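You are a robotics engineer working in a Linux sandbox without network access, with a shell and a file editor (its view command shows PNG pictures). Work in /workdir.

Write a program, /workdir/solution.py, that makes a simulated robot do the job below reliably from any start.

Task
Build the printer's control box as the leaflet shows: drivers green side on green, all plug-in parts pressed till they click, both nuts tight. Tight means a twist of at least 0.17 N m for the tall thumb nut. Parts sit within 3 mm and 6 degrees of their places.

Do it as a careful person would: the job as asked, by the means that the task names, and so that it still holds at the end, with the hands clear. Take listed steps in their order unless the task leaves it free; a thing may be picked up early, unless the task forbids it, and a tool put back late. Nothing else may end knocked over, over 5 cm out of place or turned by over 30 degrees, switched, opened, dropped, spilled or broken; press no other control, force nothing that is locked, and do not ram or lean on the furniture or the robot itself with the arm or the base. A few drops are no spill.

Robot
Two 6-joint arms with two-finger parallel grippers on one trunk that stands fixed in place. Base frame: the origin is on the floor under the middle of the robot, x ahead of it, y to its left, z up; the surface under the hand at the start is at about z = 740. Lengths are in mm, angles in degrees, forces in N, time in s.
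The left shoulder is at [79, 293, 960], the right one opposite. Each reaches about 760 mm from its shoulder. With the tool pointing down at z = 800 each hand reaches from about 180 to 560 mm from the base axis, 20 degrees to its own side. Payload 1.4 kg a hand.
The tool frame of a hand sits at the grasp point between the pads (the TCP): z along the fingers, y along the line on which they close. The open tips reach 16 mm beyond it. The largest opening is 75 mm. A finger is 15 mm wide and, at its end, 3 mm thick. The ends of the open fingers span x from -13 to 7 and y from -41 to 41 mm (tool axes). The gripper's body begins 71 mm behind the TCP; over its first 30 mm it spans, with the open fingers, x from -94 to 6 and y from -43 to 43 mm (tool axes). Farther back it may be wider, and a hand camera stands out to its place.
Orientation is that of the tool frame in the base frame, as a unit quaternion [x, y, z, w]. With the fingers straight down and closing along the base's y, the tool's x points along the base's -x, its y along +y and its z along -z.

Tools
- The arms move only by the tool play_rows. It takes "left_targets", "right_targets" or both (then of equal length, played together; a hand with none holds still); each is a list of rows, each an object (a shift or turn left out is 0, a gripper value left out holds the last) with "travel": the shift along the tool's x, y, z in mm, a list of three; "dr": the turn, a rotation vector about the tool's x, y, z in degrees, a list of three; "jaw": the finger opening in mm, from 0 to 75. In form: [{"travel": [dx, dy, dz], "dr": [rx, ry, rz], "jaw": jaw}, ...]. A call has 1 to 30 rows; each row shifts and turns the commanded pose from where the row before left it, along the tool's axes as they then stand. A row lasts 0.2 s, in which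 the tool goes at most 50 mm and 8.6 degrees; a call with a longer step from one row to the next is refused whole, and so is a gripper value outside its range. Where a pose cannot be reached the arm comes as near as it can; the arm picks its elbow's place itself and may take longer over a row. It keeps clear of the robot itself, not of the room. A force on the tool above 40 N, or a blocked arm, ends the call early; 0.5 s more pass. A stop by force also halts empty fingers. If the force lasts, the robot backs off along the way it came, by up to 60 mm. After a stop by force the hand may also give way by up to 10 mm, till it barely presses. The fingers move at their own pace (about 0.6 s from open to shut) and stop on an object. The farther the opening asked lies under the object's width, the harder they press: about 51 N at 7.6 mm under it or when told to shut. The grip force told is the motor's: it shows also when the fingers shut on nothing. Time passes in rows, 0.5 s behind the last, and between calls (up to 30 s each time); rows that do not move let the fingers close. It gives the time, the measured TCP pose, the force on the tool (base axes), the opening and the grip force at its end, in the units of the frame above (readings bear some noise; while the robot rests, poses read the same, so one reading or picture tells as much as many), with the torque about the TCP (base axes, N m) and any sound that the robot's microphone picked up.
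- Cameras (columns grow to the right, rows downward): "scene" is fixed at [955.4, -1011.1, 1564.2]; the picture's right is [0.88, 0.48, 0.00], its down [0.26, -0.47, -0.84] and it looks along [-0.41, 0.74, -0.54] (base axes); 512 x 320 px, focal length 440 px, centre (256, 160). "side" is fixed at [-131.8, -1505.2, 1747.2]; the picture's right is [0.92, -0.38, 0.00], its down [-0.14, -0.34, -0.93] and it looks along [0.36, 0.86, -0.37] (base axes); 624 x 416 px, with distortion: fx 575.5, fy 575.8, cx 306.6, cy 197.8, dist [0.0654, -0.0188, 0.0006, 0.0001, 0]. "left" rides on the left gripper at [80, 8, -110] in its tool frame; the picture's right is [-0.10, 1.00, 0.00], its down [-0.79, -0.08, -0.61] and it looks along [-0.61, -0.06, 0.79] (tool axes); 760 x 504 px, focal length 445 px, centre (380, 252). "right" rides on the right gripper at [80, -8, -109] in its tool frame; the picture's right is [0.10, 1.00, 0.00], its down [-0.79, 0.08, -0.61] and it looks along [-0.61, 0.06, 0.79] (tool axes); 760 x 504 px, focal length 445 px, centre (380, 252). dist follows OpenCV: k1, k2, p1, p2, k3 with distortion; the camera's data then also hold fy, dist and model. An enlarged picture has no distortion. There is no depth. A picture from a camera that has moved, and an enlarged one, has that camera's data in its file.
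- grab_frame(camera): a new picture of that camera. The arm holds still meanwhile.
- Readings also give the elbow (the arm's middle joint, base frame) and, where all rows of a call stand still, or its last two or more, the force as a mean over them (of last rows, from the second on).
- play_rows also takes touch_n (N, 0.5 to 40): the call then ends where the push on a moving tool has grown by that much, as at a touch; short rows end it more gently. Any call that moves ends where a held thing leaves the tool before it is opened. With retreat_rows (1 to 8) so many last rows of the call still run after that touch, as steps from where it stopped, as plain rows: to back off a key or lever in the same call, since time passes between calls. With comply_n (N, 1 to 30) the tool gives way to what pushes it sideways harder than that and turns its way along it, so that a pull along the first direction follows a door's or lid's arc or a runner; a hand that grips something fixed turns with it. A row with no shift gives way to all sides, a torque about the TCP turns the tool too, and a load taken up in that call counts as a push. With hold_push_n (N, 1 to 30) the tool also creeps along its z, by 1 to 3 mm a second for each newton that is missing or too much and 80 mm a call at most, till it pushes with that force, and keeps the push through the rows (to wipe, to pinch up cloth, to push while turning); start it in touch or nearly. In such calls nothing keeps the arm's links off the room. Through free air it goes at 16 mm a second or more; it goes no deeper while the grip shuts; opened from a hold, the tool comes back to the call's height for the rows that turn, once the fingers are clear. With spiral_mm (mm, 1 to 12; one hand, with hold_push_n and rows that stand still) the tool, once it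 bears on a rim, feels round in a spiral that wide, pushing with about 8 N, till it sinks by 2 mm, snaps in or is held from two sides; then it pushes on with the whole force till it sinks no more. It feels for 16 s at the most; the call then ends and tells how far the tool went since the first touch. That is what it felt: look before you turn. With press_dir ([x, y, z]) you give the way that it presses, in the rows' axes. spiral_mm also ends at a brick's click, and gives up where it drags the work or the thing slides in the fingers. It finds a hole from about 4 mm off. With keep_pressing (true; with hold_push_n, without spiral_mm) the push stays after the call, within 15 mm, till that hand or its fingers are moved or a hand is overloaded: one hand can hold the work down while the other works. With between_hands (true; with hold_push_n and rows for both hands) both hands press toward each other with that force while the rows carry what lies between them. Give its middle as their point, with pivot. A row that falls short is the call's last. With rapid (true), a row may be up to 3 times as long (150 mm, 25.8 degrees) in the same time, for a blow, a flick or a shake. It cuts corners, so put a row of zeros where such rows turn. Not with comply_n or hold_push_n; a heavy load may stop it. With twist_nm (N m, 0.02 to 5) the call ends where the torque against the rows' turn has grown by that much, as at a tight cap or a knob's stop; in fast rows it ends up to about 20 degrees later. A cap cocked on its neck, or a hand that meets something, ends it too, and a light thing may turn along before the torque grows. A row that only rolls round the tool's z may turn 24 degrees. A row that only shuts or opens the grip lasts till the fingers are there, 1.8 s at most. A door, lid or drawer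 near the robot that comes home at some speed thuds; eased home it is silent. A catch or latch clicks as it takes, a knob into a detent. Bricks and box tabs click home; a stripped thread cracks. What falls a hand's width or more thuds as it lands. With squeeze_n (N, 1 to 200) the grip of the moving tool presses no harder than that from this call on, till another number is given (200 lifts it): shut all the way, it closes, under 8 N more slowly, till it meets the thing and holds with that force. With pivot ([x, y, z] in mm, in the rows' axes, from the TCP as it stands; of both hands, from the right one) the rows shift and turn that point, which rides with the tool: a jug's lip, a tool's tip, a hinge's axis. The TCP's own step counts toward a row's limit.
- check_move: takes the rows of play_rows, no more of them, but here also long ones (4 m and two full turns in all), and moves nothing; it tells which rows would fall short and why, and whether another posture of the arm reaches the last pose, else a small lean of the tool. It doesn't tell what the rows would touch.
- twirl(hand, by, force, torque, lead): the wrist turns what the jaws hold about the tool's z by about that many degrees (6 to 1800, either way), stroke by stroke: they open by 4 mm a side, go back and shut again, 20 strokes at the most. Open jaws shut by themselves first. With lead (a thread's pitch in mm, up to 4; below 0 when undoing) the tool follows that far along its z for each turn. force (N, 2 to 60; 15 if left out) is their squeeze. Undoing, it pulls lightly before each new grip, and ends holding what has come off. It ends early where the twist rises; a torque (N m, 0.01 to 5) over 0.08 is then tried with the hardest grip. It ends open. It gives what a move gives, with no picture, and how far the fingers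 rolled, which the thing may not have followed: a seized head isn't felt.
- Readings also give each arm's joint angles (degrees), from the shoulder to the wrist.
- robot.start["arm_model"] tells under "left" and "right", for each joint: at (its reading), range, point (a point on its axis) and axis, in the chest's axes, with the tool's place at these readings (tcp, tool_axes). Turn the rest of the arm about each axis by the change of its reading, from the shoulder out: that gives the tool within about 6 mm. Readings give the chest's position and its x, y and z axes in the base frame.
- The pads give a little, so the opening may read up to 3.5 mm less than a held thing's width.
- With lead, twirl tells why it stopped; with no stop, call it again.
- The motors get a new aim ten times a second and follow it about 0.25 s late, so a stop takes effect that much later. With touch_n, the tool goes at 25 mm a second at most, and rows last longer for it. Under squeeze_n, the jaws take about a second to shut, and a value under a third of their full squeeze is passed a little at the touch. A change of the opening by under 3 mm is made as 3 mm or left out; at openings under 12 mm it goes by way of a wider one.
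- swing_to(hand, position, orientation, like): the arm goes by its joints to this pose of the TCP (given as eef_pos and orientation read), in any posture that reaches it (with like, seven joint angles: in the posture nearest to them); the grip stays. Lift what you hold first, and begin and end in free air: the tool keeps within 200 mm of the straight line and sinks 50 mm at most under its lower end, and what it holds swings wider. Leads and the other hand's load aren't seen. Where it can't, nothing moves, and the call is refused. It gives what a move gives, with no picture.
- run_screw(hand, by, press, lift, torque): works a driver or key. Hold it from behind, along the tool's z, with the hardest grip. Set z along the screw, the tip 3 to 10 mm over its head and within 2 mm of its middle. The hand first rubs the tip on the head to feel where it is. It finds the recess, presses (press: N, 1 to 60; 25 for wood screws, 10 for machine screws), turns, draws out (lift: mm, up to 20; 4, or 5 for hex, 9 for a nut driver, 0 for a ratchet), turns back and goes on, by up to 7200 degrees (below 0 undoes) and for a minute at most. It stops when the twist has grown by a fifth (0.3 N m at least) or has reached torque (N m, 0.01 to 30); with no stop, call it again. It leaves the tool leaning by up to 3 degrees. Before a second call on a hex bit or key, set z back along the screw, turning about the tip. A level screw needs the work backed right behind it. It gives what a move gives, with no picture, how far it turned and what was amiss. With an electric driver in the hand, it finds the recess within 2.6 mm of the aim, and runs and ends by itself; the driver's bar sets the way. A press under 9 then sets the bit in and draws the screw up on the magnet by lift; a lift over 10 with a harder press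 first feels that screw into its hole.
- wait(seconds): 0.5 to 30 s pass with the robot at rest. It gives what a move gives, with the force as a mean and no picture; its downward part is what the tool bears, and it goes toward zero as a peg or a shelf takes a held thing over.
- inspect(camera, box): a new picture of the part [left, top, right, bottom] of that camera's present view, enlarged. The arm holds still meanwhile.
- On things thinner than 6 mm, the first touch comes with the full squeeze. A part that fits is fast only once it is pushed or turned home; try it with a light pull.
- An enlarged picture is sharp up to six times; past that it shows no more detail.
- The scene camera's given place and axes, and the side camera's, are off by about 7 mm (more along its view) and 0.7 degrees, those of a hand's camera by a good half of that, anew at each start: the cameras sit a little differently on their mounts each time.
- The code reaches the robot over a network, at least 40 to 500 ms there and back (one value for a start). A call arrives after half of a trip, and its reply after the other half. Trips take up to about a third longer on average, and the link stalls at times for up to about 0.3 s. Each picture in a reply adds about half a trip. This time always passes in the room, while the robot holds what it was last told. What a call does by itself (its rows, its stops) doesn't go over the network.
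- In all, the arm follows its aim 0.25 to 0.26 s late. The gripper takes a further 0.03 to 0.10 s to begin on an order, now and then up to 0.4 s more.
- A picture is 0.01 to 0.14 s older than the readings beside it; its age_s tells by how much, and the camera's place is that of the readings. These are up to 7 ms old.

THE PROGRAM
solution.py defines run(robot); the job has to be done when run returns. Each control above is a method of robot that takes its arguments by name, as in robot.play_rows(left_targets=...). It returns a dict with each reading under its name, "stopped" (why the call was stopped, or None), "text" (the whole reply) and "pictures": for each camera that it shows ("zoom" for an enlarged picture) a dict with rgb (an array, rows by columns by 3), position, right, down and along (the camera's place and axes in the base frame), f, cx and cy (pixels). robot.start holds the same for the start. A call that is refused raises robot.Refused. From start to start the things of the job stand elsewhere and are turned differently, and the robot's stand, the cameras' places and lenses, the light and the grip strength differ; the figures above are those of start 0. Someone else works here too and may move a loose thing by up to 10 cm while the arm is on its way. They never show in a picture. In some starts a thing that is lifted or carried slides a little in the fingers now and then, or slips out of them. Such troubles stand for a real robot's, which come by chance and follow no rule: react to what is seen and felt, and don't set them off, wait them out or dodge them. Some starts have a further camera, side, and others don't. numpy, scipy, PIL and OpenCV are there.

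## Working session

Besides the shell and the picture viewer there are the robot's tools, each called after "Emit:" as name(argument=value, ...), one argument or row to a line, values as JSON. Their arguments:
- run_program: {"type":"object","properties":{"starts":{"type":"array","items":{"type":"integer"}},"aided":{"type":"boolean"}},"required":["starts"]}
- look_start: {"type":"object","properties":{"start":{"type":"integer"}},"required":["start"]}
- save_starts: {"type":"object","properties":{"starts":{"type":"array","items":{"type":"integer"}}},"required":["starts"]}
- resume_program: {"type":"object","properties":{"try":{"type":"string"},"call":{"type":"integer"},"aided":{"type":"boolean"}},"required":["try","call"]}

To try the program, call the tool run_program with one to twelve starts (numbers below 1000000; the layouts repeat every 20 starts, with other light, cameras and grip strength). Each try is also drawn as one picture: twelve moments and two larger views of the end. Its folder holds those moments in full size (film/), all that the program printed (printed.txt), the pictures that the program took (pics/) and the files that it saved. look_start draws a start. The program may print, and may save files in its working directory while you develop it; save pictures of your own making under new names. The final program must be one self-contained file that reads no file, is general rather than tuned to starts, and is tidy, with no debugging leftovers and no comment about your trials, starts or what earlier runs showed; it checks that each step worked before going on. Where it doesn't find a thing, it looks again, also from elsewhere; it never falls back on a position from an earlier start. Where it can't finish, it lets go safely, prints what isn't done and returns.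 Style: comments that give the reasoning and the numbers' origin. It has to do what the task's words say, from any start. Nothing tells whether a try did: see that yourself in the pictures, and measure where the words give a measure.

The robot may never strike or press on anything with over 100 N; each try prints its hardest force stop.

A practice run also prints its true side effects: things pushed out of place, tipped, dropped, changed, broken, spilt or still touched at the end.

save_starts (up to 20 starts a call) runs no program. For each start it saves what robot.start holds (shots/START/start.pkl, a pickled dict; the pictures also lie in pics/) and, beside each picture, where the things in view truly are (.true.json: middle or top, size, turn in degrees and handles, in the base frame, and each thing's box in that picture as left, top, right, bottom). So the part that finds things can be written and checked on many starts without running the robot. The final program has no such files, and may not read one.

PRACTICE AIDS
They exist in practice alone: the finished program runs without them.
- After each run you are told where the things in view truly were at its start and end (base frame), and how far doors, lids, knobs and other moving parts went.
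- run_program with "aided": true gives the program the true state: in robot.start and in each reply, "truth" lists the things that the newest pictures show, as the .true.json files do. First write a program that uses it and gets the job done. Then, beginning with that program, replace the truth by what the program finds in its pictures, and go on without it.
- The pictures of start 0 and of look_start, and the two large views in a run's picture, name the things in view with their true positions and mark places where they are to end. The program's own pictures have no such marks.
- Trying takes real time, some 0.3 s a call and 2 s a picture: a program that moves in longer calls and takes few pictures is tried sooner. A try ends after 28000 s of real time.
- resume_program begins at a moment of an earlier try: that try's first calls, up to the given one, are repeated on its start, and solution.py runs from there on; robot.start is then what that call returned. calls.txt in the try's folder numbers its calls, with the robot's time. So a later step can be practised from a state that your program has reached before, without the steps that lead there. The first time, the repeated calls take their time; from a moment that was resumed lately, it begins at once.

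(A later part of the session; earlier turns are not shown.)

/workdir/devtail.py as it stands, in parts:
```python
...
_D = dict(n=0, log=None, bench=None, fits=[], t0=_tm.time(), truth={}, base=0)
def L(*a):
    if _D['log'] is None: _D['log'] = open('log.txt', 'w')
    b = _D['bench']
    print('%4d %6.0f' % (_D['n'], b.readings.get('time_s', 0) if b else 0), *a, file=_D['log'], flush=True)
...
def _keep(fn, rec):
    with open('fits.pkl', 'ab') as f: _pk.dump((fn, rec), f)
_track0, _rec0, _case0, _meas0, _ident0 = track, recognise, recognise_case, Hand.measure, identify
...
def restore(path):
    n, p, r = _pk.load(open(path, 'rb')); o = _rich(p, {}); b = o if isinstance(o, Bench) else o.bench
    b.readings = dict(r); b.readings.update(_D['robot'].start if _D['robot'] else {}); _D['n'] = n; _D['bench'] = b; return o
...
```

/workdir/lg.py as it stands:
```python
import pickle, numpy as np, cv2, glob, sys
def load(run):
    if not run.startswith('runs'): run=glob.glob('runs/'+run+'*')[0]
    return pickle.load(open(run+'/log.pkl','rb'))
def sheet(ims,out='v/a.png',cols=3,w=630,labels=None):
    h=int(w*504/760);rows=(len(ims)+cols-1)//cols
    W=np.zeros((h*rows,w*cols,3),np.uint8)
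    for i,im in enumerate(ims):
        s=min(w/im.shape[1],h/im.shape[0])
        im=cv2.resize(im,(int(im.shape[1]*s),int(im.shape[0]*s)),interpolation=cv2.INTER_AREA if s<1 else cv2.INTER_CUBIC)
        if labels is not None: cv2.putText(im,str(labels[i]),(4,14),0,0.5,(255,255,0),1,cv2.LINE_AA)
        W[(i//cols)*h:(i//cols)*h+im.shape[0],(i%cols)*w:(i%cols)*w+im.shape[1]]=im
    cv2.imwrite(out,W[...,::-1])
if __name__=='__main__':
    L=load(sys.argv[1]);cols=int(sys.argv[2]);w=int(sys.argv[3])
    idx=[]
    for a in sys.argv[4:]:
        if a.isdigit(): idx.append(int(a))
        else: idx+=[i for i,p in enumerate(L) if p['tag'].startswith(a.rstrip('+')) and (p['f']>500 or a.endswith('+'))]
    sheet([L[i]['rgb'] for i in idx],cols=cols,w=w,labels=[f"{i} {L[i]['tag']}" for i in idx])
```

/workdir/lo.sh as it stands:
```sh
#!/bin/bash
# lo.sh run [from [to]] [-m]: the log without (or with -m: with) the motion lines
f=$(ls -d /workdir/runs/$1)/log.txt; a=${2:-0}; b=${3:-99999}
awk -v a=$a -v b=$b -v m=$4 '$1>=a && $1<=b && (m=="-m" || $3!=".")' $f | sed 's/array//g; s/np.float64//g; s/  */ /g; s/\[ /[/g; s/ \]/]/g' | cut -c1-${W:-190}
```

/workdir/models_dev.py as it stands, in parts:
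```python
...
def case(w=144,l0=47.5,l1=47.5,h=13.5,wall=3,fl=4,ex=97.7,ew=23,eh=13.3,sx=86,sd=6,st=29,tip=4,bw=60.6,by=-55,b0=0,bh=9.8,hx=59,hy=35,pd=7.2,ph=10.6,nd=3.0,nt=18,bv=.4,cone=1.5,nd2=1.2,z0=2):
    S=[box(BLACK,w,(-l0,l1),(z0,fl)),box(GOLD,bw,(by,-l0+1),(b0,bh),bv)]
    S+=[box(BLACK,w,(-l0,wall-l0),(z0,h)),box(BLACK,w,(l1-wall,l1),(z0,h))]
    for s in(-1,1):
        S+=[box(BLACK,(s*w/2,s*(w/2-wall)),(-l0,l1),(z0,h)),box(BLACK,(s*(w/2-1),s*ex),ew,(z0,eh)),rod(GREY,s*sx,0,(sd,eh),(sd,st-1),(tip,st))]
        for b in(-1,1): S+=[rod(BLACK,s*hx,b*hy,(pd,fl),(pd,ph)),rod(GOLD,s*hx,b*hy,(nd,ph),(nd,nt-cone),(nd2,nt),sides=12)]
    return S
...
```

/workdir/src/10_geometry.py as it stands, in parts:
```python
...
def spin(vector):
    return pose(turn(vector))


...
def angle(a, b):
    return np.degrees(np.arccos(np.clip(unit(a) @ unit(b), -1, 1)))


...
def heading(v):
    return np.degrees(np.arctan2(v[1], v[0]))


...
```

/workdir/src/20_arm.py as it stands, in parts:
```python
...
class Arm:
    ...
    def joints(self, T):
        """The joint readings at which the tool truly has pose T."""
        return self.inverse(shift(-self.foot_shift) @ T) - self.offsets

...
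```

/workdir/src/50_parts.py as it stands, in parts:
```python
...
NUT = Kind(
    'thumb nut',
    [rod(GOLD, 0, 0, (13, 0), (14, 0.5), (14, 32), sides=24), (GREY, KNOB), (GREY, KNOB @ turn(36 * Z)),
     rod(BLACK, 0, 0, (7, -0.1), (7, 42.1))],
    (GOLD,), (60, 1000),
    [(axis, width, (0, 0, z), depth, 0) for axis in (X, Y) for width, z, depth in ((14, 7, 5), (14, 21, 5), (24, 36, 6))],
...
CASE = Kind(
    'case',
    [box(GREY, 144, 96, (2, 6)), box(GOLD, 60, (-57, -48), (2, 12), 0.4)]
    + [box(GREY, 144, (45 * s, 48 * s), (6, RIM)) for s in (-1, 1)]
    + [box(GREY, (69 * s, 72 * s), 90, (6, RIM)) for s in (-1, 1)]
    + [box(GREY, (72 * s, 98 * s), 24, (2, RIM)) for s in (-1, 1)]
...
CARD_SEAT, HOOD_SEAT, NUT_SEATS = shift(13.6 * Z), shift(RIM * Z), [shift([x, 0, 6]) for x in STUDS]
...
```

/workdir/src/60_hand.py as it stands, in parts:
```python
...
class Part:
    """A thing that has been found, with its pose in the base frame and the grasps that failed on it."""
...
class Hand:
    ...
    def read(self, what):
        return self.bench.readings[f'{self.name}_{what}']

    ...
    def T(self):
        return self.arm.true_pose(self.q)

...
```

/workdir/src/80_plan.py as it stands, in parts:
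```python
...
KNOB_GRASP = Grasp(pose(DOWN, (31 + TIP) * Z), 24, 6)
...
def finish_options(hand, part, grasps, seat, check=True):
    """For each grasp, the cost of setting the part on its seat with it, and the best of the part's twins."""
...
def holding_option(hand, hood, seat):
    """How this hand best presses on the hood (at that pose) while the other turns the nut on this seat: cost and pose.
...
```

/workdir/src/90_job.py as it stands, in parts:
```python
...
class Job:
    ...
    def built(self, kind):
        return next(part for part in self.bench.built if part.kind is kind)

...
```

```bash
cd /workdir; cp -r src /workdir/bak_ctx7a; grep -E 'twirl|tighten|TROUBLE|checkpoint' runs/019_start0/log.txt | sed "s/array//g; s/  */ /g; s/{'by.*lead': 1}//; s/0 d .0 0 0.//; s/\.0//g" | cut -c1-260 | head -60
```

```text
 71 152 == checkpoint 71 surveyed
 97 199 == checkpoint 97 staged
 120 238 == checkpoint 120 holding hood
 154 272 == checkpoint 154 inserted hood
 159 280 == checkpoint 159 done 1
 201 346 == checkpoint 201 holding thumb nut
 222 371 == checkpoint 222 inserted thumb nut
 229 383 == checkpoint 229 started
 229 383 tighten 1.3632813703028117 right [0.5 0.9 0. ] [423.4 113.9 801.8] [-18.5 -43.1 -88.3]
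 249 444 . twirl r   at [418.5 -37.5 817.1] F [-0.7 -0.6 -0.7] w 35.5 fingers rolled: 360 | strokes: 3
 251 444 twirled off [ 0.8 -0.2 5.3] tool [-1.6 -0.3 -4.6] q [30.7 48.6 73.1 57. 88.6 61.2] Tq [ 0. 2. -4.] [([509, 180, 753], -42, 70), ([418, -39, 786], 48, 0)] [([414, 47, 754], -90, 0)]
 254 475 . twirl r   at [416.7 -38.3 813.3] F [1.5 0.9 0.2] w 35.5 fingers rolled: 360 | strokes: 3
 256 475 twirled off [ 0.8 -0.4 4.1] tool [-0.2 -1.4 -1.6] q [30.6 48.7 74. 56.3 88.3 61.3] Tq [1. 1. 2.] [([509, 180, 753], -42, 70), ([418, -40, 785], 49, 0)] [([414, 46, 754], -90, 0)]
 259 506 . twirl r   at [416. -39.2 814. ] F [1.8 1.1 0.1] w 35.5 fingers rolled: 360 | strokes: 3
 261 506 twirled off [ 0.7 -0.7 3. ] tool [ 0.4 -2.3 -3.2] q [30.5 48.4 74.3 56.3 88.2 61.3] Tq [-1. -3. 0.] [([509, 180, 753], -42, 70), ([418, -40, 784], 49, 0)] [([414, 46, 754], -90, 0)]
 265 539 . twirl r   at [417.6 -40.7 811.6] F [ 0.7 -0.9 -0.8] w 35.5 fingers rolled: 360 | strokes: 3
 267 539 twirled off [ 0.8 -0.6 2.4] tool [-1. -2. -1.8] q [30.3 49. 73.9 56.3 88.2 60.9] Tq [ 2. -1. 3.] [([509, 180, 753], -42, 70), ([418, -41, 783], 49, 0)] [([414, 45, 754], -90, 0)]
 271 572 . twirl r   at [417.7 -40.8 812.7] F [ 1. -0.1 -0.8] w 35.2 fingers rolled: 360 | strokes: 3
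 273 572 twirled off [ 0.8 -0.7 1.4] tool [-0.5 -1.6 -4. ] q [30.2 48.7 74.1 56.2 88.1 61. ] Tq [-5. 2. 0.] [([509, 180, 753], -42, 70), ([418, -41, 782], 48, 0)] [([414, 45, 754], -90, 0)]
 277 613 . twirl r   at [415.8 -40.7 809.1] F [-0.2 -0.1 -0.2] w 36 the twist at the wrist rose to the torque asked for fingers rolled: 285 | strokes: 4 | stopped: the twist at the wrist rose to the torque asked for
 279 613 twirled off [ 0.5 -0.3 1.5] tool [-0.3 0.6 -1.7] q [35.2 55. 62.8 61.4 88.1 1.8] Tq [-1. -3. -1.] [([509, 180, 753], -42, 70), ([417, -43, 781], 169, 0)] [([413, 43, 754], -90, 0)]
 283 626 == checkpoint 283 done 2
 289 637 TROUBLE the thumb nut is turned otherwise than it seemed
 302 654 TROUBLE something is in the way beside the thumb nut
 362 742 == checkpoint 362 holding thumb nut
 386 770 == checkpoint 386 inserted thumb nut
 393 782 == checkpoint 393 started
 393 782 tighten 1.5441587720321852 left [ 0.9 -0.5 0. ] [415.3 -20.1 799.3] [-18.5 43.1 -88.3]
 415 847 . twirl l   at [415.6 130.9 814.3] F [ 1.1 -0.2 -0.7] w 35.5 fingers rolled: 360 | strokes: 3
 417 847 twirled off [-2.8 1.5 6.7] tool [-4.6 -0.8 -3.8] q [ 29. 37.2 92.9 53.8 83.5 -95.5] Tq [-1. 1. 2.] [([415, 131, 786], -17, 0), ([414, -41, 781], 169, 0)] [([410, 45, 754], -90, 0)]
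 421 881 . twirl l   at [412.6 133.3 809.4] F [-0.3 -0.9 -0.4] w 35.5 fingers rolled: 360 | strokes: 3
 423 881 twirled off [-2.7 1.4 5.4] tool [-3.2 -1.8 -0. ] q [ 29.1 37.2 94.3 52.7 83.8 -95.4] Tq [-2. -1. 3.] [([412, 132, 785], -16, 0), ([414, -40, 781], 170, 0)] [([409, 46, 754], -89, 0)]
 426 914 . twirl l   at [409.2 133.9 811.4] F [ 1.4 -0.1 -0.2] w 35.5 fingers rolled: 360 | strokes: 3
 428 914 twirled off [-2.3 1.3 4.4] tool [-4.1 -1. -2.9] q [ 29.6 36.2 95.5 52.4 84.7 -95.4] Tq [2. 0. 3.] [([408, 133, 784], -16, 0), ([414, -38, 781], 172, 0)] [([407, 47, 754], -88, 0)]
 432 947 . twirl l   at [407. 135.7 811.3] F [ 1.4 -1. -0.4] w 35.5 fingers rolled: 360 | strokes: 3
 434 947 twirled off [-2.1 1.1 3.4] tool [-3.1 -1.1 -4.1] q [ 29.7 35.6 96.6 51.8 84.9 -95.3] Tq [-1. -2. 5.] [([406, 134, 783], -16, 0), ([414, -37, 781], 172, 0)] [([406, 48, 754], -87, 0)]
 437 980 . twirl l   at [405.5 137.9 809.9] F [ 0.7 -0.8 -0.3] w 35.5 fingers rolled: 360 | strokes: 3
 439 980 twirled off [-1.6 0.8 2.5] tool [-3. -1.5 -3.8] q [ 29.6 35.3 97.4 51.1 85.2 -95.1] Tq [-1. 1. 3.] [([404, 136, 782], -16, 0), ([414, -36, 781], 173, 0)] [([405, 49, 754], -86, 0)]
 442 1020 . twirl l   at [403.3 142.5 805.9] F [-0.1 -0.1 -0.4] w 35.2 the twist at the wrist rose to the torque asked for fingers rolled: 287 | strokes: 4 | stopped: the twist at the wrist rose to the torque asked for
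 447 1032 TROUBLE the nut does not show between the fingers
 469 1076 tighten 1.537042402084784 left [ 0.9 -0.5 0. ] [413.4 -13.3 799.4] [-18.5 43.1 -88.3]
 492 1165 . twirl l   at [401.7 146.4 806.6] F [-0.5 -0.4 0.5] w 56 the twist at the wrist rose to the torque asked for fingers rolled: 238 | strokes: 4 | stopped: the twist at the wrist rose to the torque asked for
 495 1166 twirled off [-4.5 2.6 1.7] tool [ 3.6 -0.1 -2.6] q [14.5 40.8 92.4 53.3 82.2 66.9] Tq [ 0. 6. -1.] [([401, 141, 781], 99, 0), ([413, -31, 781], 174, 0)] [([403, 54, 754], -86, 0)]
 498 1212 . twirl l   at [399.3 148.3 807.9] F [-0.1 0.2 0.2] w 36.5 the twist at the wrist rose to the torque asked for fingers rolled: 181 | strokes: 4 | stopped: the twist at the wrist rose to the torque asked for
 500 1212 twirled off [-4.4 2.6 2.3] tool [ 3.6 -0.7 -4.1] q [14.1 38.8 95.4 51.5 82. 71.2] Tq [-2. 0. 1.] [([400, 142, 781], 96, 0), ([413, -30, 781], 174, 0)] [([402, 56, 754], -86, 0)]
 504 1281 . twirl l   at [410.3 154.9 803.7] F [-0.7 0.4 1. ] w 0 the grip shut on nothing fingers rolled: 209 | strokes: 4 | stopped: the grip shut on nothing
 510 1294 TROUBLE the nut does not show between the fingers
 562 1403 TROUBLE the thumb nut is not to be found again
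 569 1414 tighten 1.6398177426337266 left [ 0.9 -0.5 0. ] [411.2 -3.8 797.8] [-18.5 43.1 -88.3]
 584 1456 TROUBLE the thumb nut is turned otherwise than it seemed
 608 1511 TROUBLE the left hand was stopped: stopped in row 15 (left hand): the arm was blocked (forearm on the robot's body); the commanded pose is now the measured one
 663 1623 TROUBLE the thumb nut is not to be found again
 719 1753 TROUBLE the thumb nut is not to be found again
 775 1863 TROUBLE the thumb nut is not to be found again
 824 1973 TROUBLE the thumb nut is not to be found again
 885 2107 TROUBLE the thumb nut is not to be found again
 941 2233 TROUBLE the thumb nut is not to be found again
 991 2340 TROUBLE the thumb nut is not to be found again
```

```bash
cd /workdir; ./lo.sh 019_start7 219 266 -m | cut -c1-200
```

```text
 219 352 measure r thumb nut OK q0.43 a0.67 n172 moved(tool) [0.5 0.4 -0.5] [-0.4 -1.1 -0.] vs truth [1.7 -1.5 1.3] yaw 27/42 tilt 0/0 
 219 352 == checkpoint 219 started
 219 352 tighten 1.3664073155095662 right [0.5 0.9 0.] [402.5 120.7 802.7] [-32.1 -34.2 -88.3]
 220 359 . r 22 d [-139.1 -374.6 -114.9] at [250.6 -433.5 970.6] F [-1.2 0.1 -0.6] w 31.8 
 221 362 . l 15 d [-174.1 -298.8 169.6] at [398.8 114.6 835.5] F [0.4 -0.2 -0.3] w 22.0 
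 222 364 . l 1 d [0 0 0] [0.0] at [399.6 114.2 834.9] F [-1.7 0.1 -0.3] w 0.0 
 223 365 . l 3 d [-7.9 10.2 20.5] at [398. 118.3 811.5] F [-0.1 0.5 0.1] w 0.0 
 224 366 . l 2 d [-2.3 -0.6 0.1] at [400.5 117.6 810.3] F [-1.5 0.3 0.6] w 0.0 
 225 368 . l 8 d [0 0 0] {'hold_push_n': 5, 'press_dir': [-0.3410824128948942, 0.3218343212272958, 0.8832244659733803]} at [398.7 116.1 799.8] F [2.4 0.4 6.] w 0.0 
 226 369 . l 5 d [0 0 0] {'hold_push_n': 20, 'press_dir': [-0.355343021770329, 0.3324026993872194, 0.8736359552578071], 'keep_pressing': True} at [398.3 115.8 796.3] F [6.9 5.9 20.1] w 0.0 
 227 374 . r 22 d [123.9 384.5 108.9] at [342.1 -18.6 855.2] F [-0.1 -0.6 -0.8] w 31.8 
 228 375 . r 2 d [-4.5 2.7 -1.] at [346.6 -20.3 857.8] F [-0.5 0.4 0.] w 31.8 
 229 376 . r 2 d [-1. -0.4 1.7] at [346.9 -22.5 855.8] F [0.4 -0.6 -0.5] w 31.8 
 230 376 measure r thumb nut OK q0.48 a0.65 n161 moved(tool) [-0.7 -0.1 0.] [-0.2 -0.2 0.] vs truth [1.9 -2.2 1.3] yaw 56/42 tilt 0/0 
 231 382 . r 3 d [1. 0.6 20.7] at [345.9 -22.2 837.1] F [-0.6 -0.1 0.5] w 31.8 
 232 382 . r 2 d [0.1 0.7 2.] at [346.3 -22.3 834.7] F [-1. -0.7 0.1] w 31.8 
 233 382 measure r thumb nut OK q0.44 a0.66 n165 moved(tool) [0.3 -0.3 0.6] [0. -0.1 0.] vs truth [1.5 -2.1 0.7] yaw 56/42 tilt 0/0 
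 234 384 . r 2 d [1. 0.6 15.2] at [346.4 -19.7 820.] F [0.3 0.1 0.9] w 31.8 
 235 385 . r 2 d [-1.5 -1.1 0.6] at [345.8 -22.5 817.4] F [0.7 1.9 -0.4] w 31.8 
 236 385 measure r thumb nut OK q0.44 a0.69 n171 moved(tool) [-0.4 0.6 -0.5] [-0.1 0.2 0.] vs truth [2.2 -2.2 1.2] yaw 56/42 tilt 0/0 
 237 387 . r 2 d [0.4 1.2 2.5] at [346.1 -20.7 817.] F [-0.3 -1.3 0.2] w 31.8 
 238 388 . r 2 d [-1.1 0.2 2.1] at [347.2 -21.8 816.1] F [-0.6 -0.8 0.1] w 31.8 
 239 389 . r 2 d [0.3 -0.4 1.2] at [347.8 -22.7 813.1] F [-0.9 -0.6 0.] w 31.8 
 240 390 . r 2 d [1.4 -0.5 2.2] at [347. -22.1 811.3] F [0.4 -0.1 0.1] w 31.8 
 241 426 . twirl r 0 d [0 0 0] {'by': 360, 'force': 15, 'torque': 0.25, 'lead': 1} at [346.4 -20.4 809.1] F [-0.2 -0.7 0.3] w 35.4 fingers rolled: 360.0 | strokes: 4
 242 426 measure r thumb nut OK q0.49 a0.75 n173 moved(tool) [0.4 0.6 1.2] [-0.2 0.1 -0.] vs truth [1.8 -1.8 1.] yaw 56/44 tilt 0/0 
 243 426 measure r hood OK q0.70 a0.91 n652 moved(tool) [1.7 1.7 0.] [0.2 0.1 -0.4] vs truth [1.8 -2.6 1.3] yaw 56/56 tilt 0/0 
 243 426 twirled off [0.7 -0.3 5.7] tool [3. 1.6 2.2] q [50.3 41. 88.8 51.2 90.4 -66.6] Tq [-1. 1. 3.] [([316.0, 211.0, 756.0], 15.0, 81), ([344.0, -19.0, 786.0], 44.0, 0)] [([388.0, 55.0, 7
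 244 430 . r 24 d [-0.5 1.1 -0.6] at [344.8 -22.1 807.6] F [0. 2.5 -0.1] w 35.4 right hand out of reach, approached as far as the arm can: row 7 (row 7: joint 6 at its end (1 is at the shoul
 245 431 . r 18 d [0.8 1. -2.2] at [343.3 -21. 807.5] F [0.9 1.8 -0.2] w 35.4 right hand out of reach, approached as far as the arm can: row 1 (row 1: joint 6 at its end (1 is at the shoulde
 246 432 . r 17 d [0.9 2.5 -2.3] at [342.3 -20.7 807.2] F [0.1 0. 0.8] w 35.4 right hand out of reach, approached as far as the arm can: row 1 (row 1: joint 6 at its end (1 is at the shoulde
 247 452 . twirl r 0 d [0 0 0] {'by': 360, 'force': 15, 'torque': 0.25, 'lead': 1} at [346.4 -23.6 805.4] F [1.3 0. -0.6] w 36.0 fingers rolled: 360.0 | strokes: 3
 248 452 measure r thumb nut OK q0.51 a0.74 n190 moved(tool) [0.6 -1. 0.5] [-0. -0.2 -0.] vs truth [2.1 -2.6 1.5] yaw 56/47 tilt 0/0 
 249 452 measure r hood OK q0.72 a0.89 n573 moved(tool) [0.1 -1.2 -0.4] [0.1 -0.2 0.2] vs truth [2.5 -2.7 1.7] yaw 56/56 tilt 0/0 
 249 452 twirled off [0.8 -0.1 4.7] tool [-1.4 0.7 5.2] q [39.3 43.6 85. 52.8 90.3 50.2] Tq [2. -1. 3.] [([316.0, 211.0, 756.0], 15.0, 81), ([343.0, -19.0, 785.0], 47.0, 0)] [([388.0, 55.0, 
 250 456 . r 8 d [1. -0.1 -3.8] at [347. -23.2 809.] F [0.3 0. -1.5] w 36.0 
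 251 457 . r 2 d [0.7 -1.2 -0.2] at [345.9 -23.1 809.] F [0.3 0.3 -0.6] w 36.0 
 252 495 . twirl r 0 d [0 0 0] {'by': 360, 'force': 15, 'torque': 0.25, 'lead': 1} at [344.8 -18.7 804.6] F [0. 1.1 0.3] w 35.8 fingers rolled: 360.0 | strokes: 4
 253 495 measure r thumb nut OK q0.51 a0.71 n173 moved(tool) [-0.6 0.3 1.] [-0.2 -0.1 0.] vs truth [2.6 -2.2 1.5] yaw 56/48 tilt 0/0 
 254 495 measure r hood OK q0.71 a0.91 n620 moved(tool) [-0.7 0.3 0.] [-0.1 -0.3 -0.1] vs truth [2.9 -2.2 1.7] yaw 56/56 tilt 1/0 
 254 495 twirled off [0.7 -0.1 3.8] tool [5.1 2.2 5.3] q [50.3 42. 88. 51.7 89.7 -66.4] Tq [-2. 3. 4.] [([316.0, 211.0, 756.0], 15.0, 81), ([342.0, -19.0, 784.0], 48.0, 0)] [([387.0, 54.0, 7
 255 499 . r 24 d [-0.8 2.5 -3.6] at [344.9 -19.2 805.] F [0.2 0.4 0.3] w 35.8 right hand out of reach, approached as far as the arm can: row 7 (row 7: joint 6 at its end (1 is at the should
 256 500 . r 18 d [-2. 2. -3.2] at [344.6 -18.9 804.9] F [1.3 0.5 -0.9] w 35.8 right hand out of reach, approached as far as the arm can: row 1 (row 1: joint 6 at its end (1 is at the should
 257 500 . r 17 d [-2. 2.4 -3.3] at [343.8 -18.2 804.7] F [0.6 -0.6 0.4] w 35.8 right hand out of reach, approached as far as the arm can: row 1 (row 1: joint 6 at its end (1 is at the shoul
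 258 522 . twirl r 0 d [0 0 0] {'by': 360, 'force': 15, 'torque': 0.25, 'lead': 1} at [321.8 -17.7 804.] F [-0.5 -3.7 0.2] w 35.8 fingers rolled: 360.0 | strokes: 3
 259 522 measure r thumb nut BAD q0.16 a0.71 n174 moved(tool) [7.3 3.7 5.8] [0. -0.1 -0.9] vs truth [7.8 -1.7 -3.3] yaw 57/49 tilt 0/0 
 260 524 . r 5 d [2.2 -5.1 -46.9] at [332.4 -2.7 848.1] F [1.5 0.7 -0.5] w 36.2 
 261 528 . r 18 d [36.1 -438.1 -111.5] at [252.7 -434.5 968.9] F [-0.8 0.4 -0.2] w 36.2 
 262 530 . l 6 d [20.2 -17.3 -45.4] at [397.8 116.1 826.1] F [1.5 0.5 -0.2] w 0.0 
 263 534 . l 15 d [176.2 293.1 -181.5] at [246.2 441.7 972.9] F [0. 0.3 -0.1] w 0.0 
 263 534 TROUBLE the nut does not show between the fingers
 264 538 . l 15 d [-5.8 -370.8 -29.2] at [242.7 68.4 986.3] F [-0.4 1.7 -1.3] w 0.0 
 265 539 . l 1 d [0 0 0] [75.0] at [242.3 68.9 985.9] F [0.3 -0.3 -0.6] w 75.0 
```

```bash
cd /workdir; export OMP_NUM_THREADS=1; ./lo.sh 019_start7 496 515 -m | grep -v measure | cut -c1-130; grep -E 'checkpoint|stage|TROUBLE' runs/019_start12/log.txt | head -12; grep -E 'checkpoint|stage|TROUBLE' runs/019_start5/log.txt | head -18
cat > ck.py <<'EOF'
from dev import *
exec(open('/workdir/devtail.py').read().replace("open('log.txt', 'w')","open('/tmp/log.txt','w')").replace("'fits.pkl'","'/tmp/fits.pkl'").replace("'fits","'/tmp/fits"))
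_D['robot']=None
def load_ck(run,n): return restore('/workdir/runs/%s/ck/%s.pkl'%(run,n))
EOF
```

```text
 496 1030 . l 2 d [-0.3 0.4 4.2] at [441. 113.6 813.7] F [0.8 -0.9 -0.2] w 32.0 
 497 1031 . l 2 d [0.6 -0.1 -0.6] at [440.3 115.1 813.4] F [2.3 -0.8 -1.] w 32.0 
 498 1058 . twirl l 0 d [0 0 0] {'by': 360, 'force': 15, 'torque': 0.25, 'lead': 1} at [439.8 115.3 820.6] F [-0.5 1. 0.] w 35.4 f
 500 1058 twirled off [-0.7 -1.7 5.4] tool [0.4 -1.6 -7.2] q [30.1 44.9 78.5 54.3 90.1 -43.4] Tq [-1. -2. 0.] [([439.0, 119.0, 786
 501 1061 . l 2 d [-0.5 1.2 7.2] at [441.3 113.4 815.3] F [-0.5 0.9 -0.1] w 35.4 
 502 1062 . l 2 d [1.6 0.5 1.9] at [442.1 115. 813.2] F [0. 0.7 0.6] w 35.4 
 503 1090 . twirl l 0 d [0 0 0] {'by': 360, 'force': 15, 'torque': 0.25, 'lead': 1} at [440.8 115.7 817.5] F [1. -0.3 0.3] w 35.6 
 505 1090 twirled off [-0.6 -1.3 4.5] tool [0.3 -0.9 -5.1] q [30.1 45.3 78.7 53.8 90.3 -43.9] Tq [5. 3. 5.] [([439.0, 119.0, 785.0
 506 1093 . l 2 d [-0.4 0.6 5.1] at [441.4 114.1 813.9] F [-1. 0.4 0.3] w 35.6 
 507 1094 . l 2 d [1.2 0.6 1.5] at [441.6 115.5 812.1] F [0.4 -0.7 -0.9] w 35.6 
 508 1121 . twirl l 0 d [0 0 0] {'by': 360, 'force': 15, 'torque': 0.25, 'lead': 1} at [441.9 113.4 820.7] F [0.7 0.7 0.5] w 35.4 
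 510 1121 twirled off [-0.4 -1.2 3.6] tool [-1.9 -0.5 -9.] q [30.7 46.2 76.5 55.7 91.4 -43.6] Tq [1. -3. 2.] [([439.0, 119.0, 784.
 511 1124 . l 2 d [1.7 -0. 9.1] at [440.8 116.6 812.1] F [0.2 0.8 -0.4] w 35.4 
 512 1125 . l 2 d [-1.7 0.5 0.5] at [441.3 115. 810.3] F [-2.1 1. 0.6] w 35.4 
 513 1126 . l 2 d [-0. 0.5 -1.3] at [443.3 114.5 812.4] F [-1.5 0.4 -0.3] w 35.4 
 514 1154 . twirl l 0 d [0 0 0] {'by': 360, 'force': 15, 'torque': 0.25, 'lead': 1} at [440.5 114.3 816.9] F [0.6 0.3 -0.2] w 35.4
 103    225 == checkpoint 103 surveyed
 103    225 stage 5.852976327924745 0 5.852976327924745 None [366.8  39.3 733.7] 139.19894518572076
 103    225 == checkpoint 103 staged
 125    256 == checkpoint 125 holding hood
 143    277 == checkpoint 143 inserted hood
 148    284 == checkpoint 148 done 1
 187    347 == checkpoint 187 holding thumb nut
 203    367 == checkpoint 203 inserted thumb nut
 210    376 == checkpoint 210 started
 224    414 TROUBLE the thumb nut is turned otherwise than it seemed
 232    427 stage 42.109281611032074 29.586861459181655 3.2995784295642747 right [373.4  30.3 741.1] 128.4197848955467
 239    442 TROUBLE the case is not where it was
  71    166 == checkpoint 71 surveyed
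  71    166 stage 83.35749155329798 4.818987755878709 6.436457973233844 left [390.  151.9 739.4] -146.82808398102267
  95    213 stage 43.92931284510935 6.667427173743416 9.912465438052823 left [390.  155.8 736.9] -146.69846823126298
 118    255 stage 43.865822875143444 0 43.865822875143444 None [390.5 157.5 737.2] -146.1274299443724
 118    255 == checkpoint 118 staged
 140    297 == checkpoint 140 holding hood
 158    325 == checkpoint 158 inserted hood
 163    334 == checkpoint 163 done 1
 223    460 == checkpoint 223 holding thumb nut
 252    503 == checkpoint 252 inserted thumb nut
 259    516 == checkpoint 259 started
 315    803 == checkpoint 315 done 2
 376    912 == checkpoint 376 holding thumb nut
 394    941 == checkpoint 394 inserted thumb nut
 401    955 == checkpoint 401 started
 401    955 stage 40 36.38400569610407 1.9776663462485453 left [398.8 174.7 737.9] 19.420304173702363
 406    968 TROUBLE the case is not where it was
 410    973 stage 40 37.16533564350571 1.572939226885905 left [398.6 179.5 738.2] 109.6717785581985
```

```bash
cd /workdir; export OMP_NUM_THREADS=1; cat > /tmp/t.py <<'EOF'
from ck import *
for run,n in (('019_start12',210),('019_start5',118),('019_start5',401),('019_start7',219)):
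    j=load_ck(run,n);b=j.bench;case=j.built(CASE);H=case.T@HOOD_SEAT
    print(run,n,H[:3,3],heading(H[:3,0]),'tilt',angle(H[:3,2],Z),'maxx',b.ground[:,0].max())
    for h in b.hands: print('  ',h.name,h.arm.offsets,h.arm.foot_shift)
    for seat in NUT_SEATS:
        for h in b.hands:
            c,tw=finish_options(h,Part(NUT,None),[KNOB_GRASP],H@seat,False)
            P=H@seat@tw[0]@KNOB_GRASP.T
            print('  ',(H@seat)[:2,3],h.name,c,'hold',holding_option(h.other,H,seat)[0],'q6',[int(h.arm.joints(P@spin(d*Z))[5]) for d in (0,60,120)],'q4',[int(h.arm.joints(P@spin(d*Z))[3]) for d in (0,60,120)])
EOF
PYTHONPATH=. python /tmp/t.py; ./lo.sh 019_start12 203 232 | cut -c1-170
```

```text
 203 367 measure r hood OK q0.69 a0.95 n292 moved(tool) [1.2 0.2 0.4] [0. -0.5 0.3] vs truth [3.9 -5.8 -0.2] yaw 139/-41 tilt 2/0 
 203 367 peck 0 thumb nut 0.4 7.0 off [0.2 -0.3 7.] [0.3 0.1 0.4] votes 0.00
 203 367 == checkpoint 203 inserted thumb nut
 209 376 measure r hood OK q0.74 a0.94 n470 moved(tool) [9.2 1.8 -1.8] [1.5 -0.9 -3.2] vs truth [-3.7 -6.5 2.2] yaw 142/-37 tilt 1/0 
 210 376 measure r thumb nut OK q0.48 a0.71 n180 moved(tool) [-2.3 0.1 -4.6] [1.2 -1.8 -0.] vs truth [-4.6 -8.3 2.4] yaw 147/164 tilt 1/0 
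 210 376 == checkpoint 210 started
 210 376 tighten 1.7852253638210396 right [0.9 0.5 0.] [341. 92.9 803.8] [13.6 -44.9 -88.3]
 220 399 measure r thumb nut OK q0.49 a0.89 n141 moved(tool) [-10. 1.7 0.7] [-1.4 -13. 0.8] vs truth [5.6 -7. 1.7] yaw 141/164 tilt 14/0 
 224 414 TROUBLE the thumb nut is turned otherwise than it seemed
 228 421 identify r thumb nut BAD [593.8 53.6 753.9] q0.19 a0.75 n153 low 1 vs truth [143.4 59.8 -26.9] yaw 131/164 tilt 47/0
 229 421 identify r thumb nut OK [436.6 -10.4 753.9] q0.56 a0.85 n184 low 28 vs truth [3.4 -3.6 2.1] yaw 0/164 tilt 1/0
 232 427 identify r hood OK [382.4 25.4 766.] q0.50 a0.91 n661 low 14 vs truth [3.8 -2.1 2.1] yaw 143/-37 tilt 1/0
 232 427 stage 42.109281611032074 29.586861459181655 3.2995784295642747 right [373.4 30.3 741.1] 128.4197848955467Traceback (most recent call last):
  File "/tmp/t.py", line 3, in <module>
    j=load_ck(run,n);b=j.bench;case=j.built(CASE);H=case.T@HOOD_SEAT
      ^^^^^^^
NameError: name 'load_ck' is not defined
```

```bash
cd /workdir; export OMP_NUM_THREADS=1; mv ck.py cks.py; sed -i 's/from ck import/from cks import/' /tmp/t.py; PYTHONPATH=. python /tmp/t.py
```

```text
Traceback (most recent call last):
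  File "/tmp/t.py", line 1, in <module>
    from cks import *
  File "/workdir/cks.py", line 1, in <module>
    from dev import *
  File "/workdir/dev.py", line 2, in <module>
    for _f in sorted(glob.glob('/workdir/src/[1-9]*.py')): exec(compile(open(_f).read(),_f,'exec'))
                                                           ~~~~^^^^^^^^^^^^^^^^^^^^^^^^^^^^^^^^^^^^
  File "/workdir/src/10_geometry.py", line 5, in <module>
    import cv2
ModuleNotFoundError: No module named 'cv2'
```

```bash
cd /workdir; export OMP_NUM_THREADS=1; echo $PYTHONPATH; python < /tmp/t.py
```

```text
019_start12 210 [366.5  27.8 755.1] 142.20049765713435 tilt 0.8922459989432286 maxx 480.0
   left [-0.   0.7  0.7  2.3 -0.2 -0.5] [14.6 -1.8  4.6]
   right [-0.4  1.1 -0.1 -5.2  0.1 -5.8] [-19.1   0.6   9.3]
   [434.4 -25. ] left [3.2] hold inf q6 [89, 32, -22] q4 [59, 73, 75]
   [434.4 -25. ] right [0.4] hold 1.3551865779450822 q6 [-66, -10, 44] q4 [66, 76, 73]
   [298.5  80.4] left [0.1] hold 1.9565572593561513 q6 [33, -19, -74] q4 [38, 38, 35]
   [298.5  80.4] right [0.1] hold 18.055737817526634 q6 [-75, -18, 36] q4 [59, 68, 67]
019_start5 118 [390.7 157.4 751.2] -146.1274299443724 tilt 0.7636336556718437 maxx 682.7280741010685
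   left [-0.1  0.3 -0.1  0.9  0.8  0.5] [ 2.7 -2.6  0.9]
   right [-0.2  0.   0.1 -2.   1.4 -2.1] [-8.4  4.1  1.8]
   [462.2 205.3] left [0.1] hold 1.8631630228804608 q6 [14, -39, -97] q4 [55, 53, 47]
   [462.2 205.3] right [inf] hold 11.139891934218005 q6 [-160, -97, -38] q4 [86, 85, 85]
   [319.4 109.4] left [0.1] hold inf q6 [8, -44, -102] q4 [41, 40, 36]
   [319.4 109.4] right [inf] hold 1.2724866691973384 q6 [-153, -90, -32] q4 [55, 63, 77]
019_start5 401 [398.9 174.7 751.9] -145.5796958262976 tilt 0.5149450642225529 maxx 682.7280741010685
   left [-0.1  0.3 -0.1  0.9  0.8  0.5] [ 2.7 -2.6  0.9]
   right [-0.2  0.   0.1 -2.   1.4 -2.1] [-8.4  4.1  1.8]
   [469.9 223.3] left [0.] hold 1.8501564087148228 q6 [12, -41, -99] q4 [55, 53, 47]
   [469.9 223.3] right [inf] hold 11.315410857682668 q6 [-160, -97, -38] q4 [86, 85, 85]
   [328.  126.1] left [0.] hold inf q6 [32, -20, -75] q4 [40, 40, 37]
   [328.  126.1] right [inf] hold 1.3087877786018778 q6 [-153, -90, -32] q4 [59, 69, 87]
019_start7 219 [393.3  52.8 754.4] -124.01126678526558 tilt 0.634673904669784 maxx 532.7001791556929
   left [-0.6  0.5  0.4  0.3 -2.9  0.4] [6.  5.8 1.7]
   right [-0.6  0.5  0.  -2.1 -0.5 -1. ] [-7.9 -0.7  5.8]
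   [441.5 124. ] left [0.] hold 1.4010565618053727 q6 [19, -35, -92] q4 [57, 56, 49]
   [441.5 124. ] right [inf] hold inf q6 [171, -124, -63] q4 [87, 87, 86]
   [345.2 -18.6] left [0.] hold inf q6 [13, -41, -99] q4 [59, 57, 50]
   [345.2 -18.6] right [0.] hold 1.32165054159081 q6 [-10, 44, 102] q4 [56, 54, 48]
```

```bash
cd /workdir; W=330 ./lo.sh 019_start0 600 610 -m; grep -h 'out of reach\|blocked\|force' runs/01[3-9]*/log.txt | grep -v twirl | sed 's/.* w [0-9.]* //; s/[0-9.]\+/N/g' | cut -c1-200 | sort | uniq -c | sort -rn | head; sed -n 608,609p runs/019_start0/calls.txt | cut -c1-400
```

```text
 600 1487 identify r thumb nut BAD [706.4 93.1 753.9] q0.11 a0.79 n158 low -11 vs truth [283.5 111.4 -35.8] yaw 110/178 tilt 61/0
 601 1487 identify r thumb nut BAD [681.8 195.3 753.9] q0.13 a0.81 n162 low -12 vs truth [282.6 44.5 -37.3] yaw 113/92 tilt 63/0
 602 1487 identify r thumb nut BAD [505.9 -201.6 753.9] q0.15 a0.09 n132 low -10 vs truth [92.8 -167. -29.3] yaw 69/178 tilt 30/0
 603 1499 . r 30 d [316.3 53.1 5.8] at [250.4 -444.9 965.6] F [0.1 -0.3 0.5] w 75.0 
 604 1499 . r 1 d [0 0 0] at [250.4 -444.9 965.6] F [0. 0.1 0.3] w 75.0 
 605 1505 . l 27 d [-195. 118.1 -47.3] at [484.8 284. 995.1] F [-1.4 0.2 0.2] w 75.0 
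 607 1505 identify l thumb nut BAD [671.1 182.7 753.9] q0.15 a0.73 n154 low -13 vs truth [270.3 41.6 -33.9] yaw -160/92 tilt 43/0
 608 1511 . l 16 d [-329.6 -96.4 -159.5] at [176.3 112.8 962.6] F [-0.9 0.7 -1.1] w 75.0 stopped in row 15 (left hand): the arm was blocked (forearm on the robot's body); the commanded pose is now the measured one left hand out of reach, approached as far as the arm can: row 14 (row 14: the arm would meet the robot's body; short
 608 1511 TROUBLE the left hand was stopped: stopped in row 15 (left hand): the arm was blocked (forearm on the robot's body); the commanded pose is now the measured one
 609 1515 . l 19 d [85. 40.1 52.1] at [250.3 209.5 976.2] F [0.3 -0.8 -0.3] w 75.0 hardest press of base, trunk or arm so far: 62 N | stops so far: 1
     14  right hand out of reach, approached as far as the arm can: row N (row N: the arm would meet the robot's body; short by N mm and N degrees)
      9  right hand out of reach, approached as far as the arm can: row N (row N: joint N at its end (N is at the shoulder); short by N mm and N degrees)
      9  left hand out of reach, approached as far as the arm can: row N (row N: joint N at its end (N is at the shoulder); short by N mm and N degrees)
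      1 stopped in row N (right hand): the force on the tool passed its limit at N N (the readings are from after the stop); the commanded pose is now the measured one stops so far: N, the hardest at N N | st
      1 stopped in row N (left hand): the arm was blocked (forearm on the robot's body); the commanded pose is now the measured one left hand out of reach, approached as far as the arm can: row N (row N: the 
      1  N   N TROUBLE the left hand was stopped: stopped in row N (left hand): the arm was blocked (forearm on the robot's body); the commanded pose is now the measured one
      1  N    N TROUBLE the right hand was stopped: stopped in row N (right hand): the force on the tool passed its limit at N N (the readings are from after the stop); the commanded pose is now the measured 
608 1510.7 s play_rows
609 1515.2 s play_rows
```

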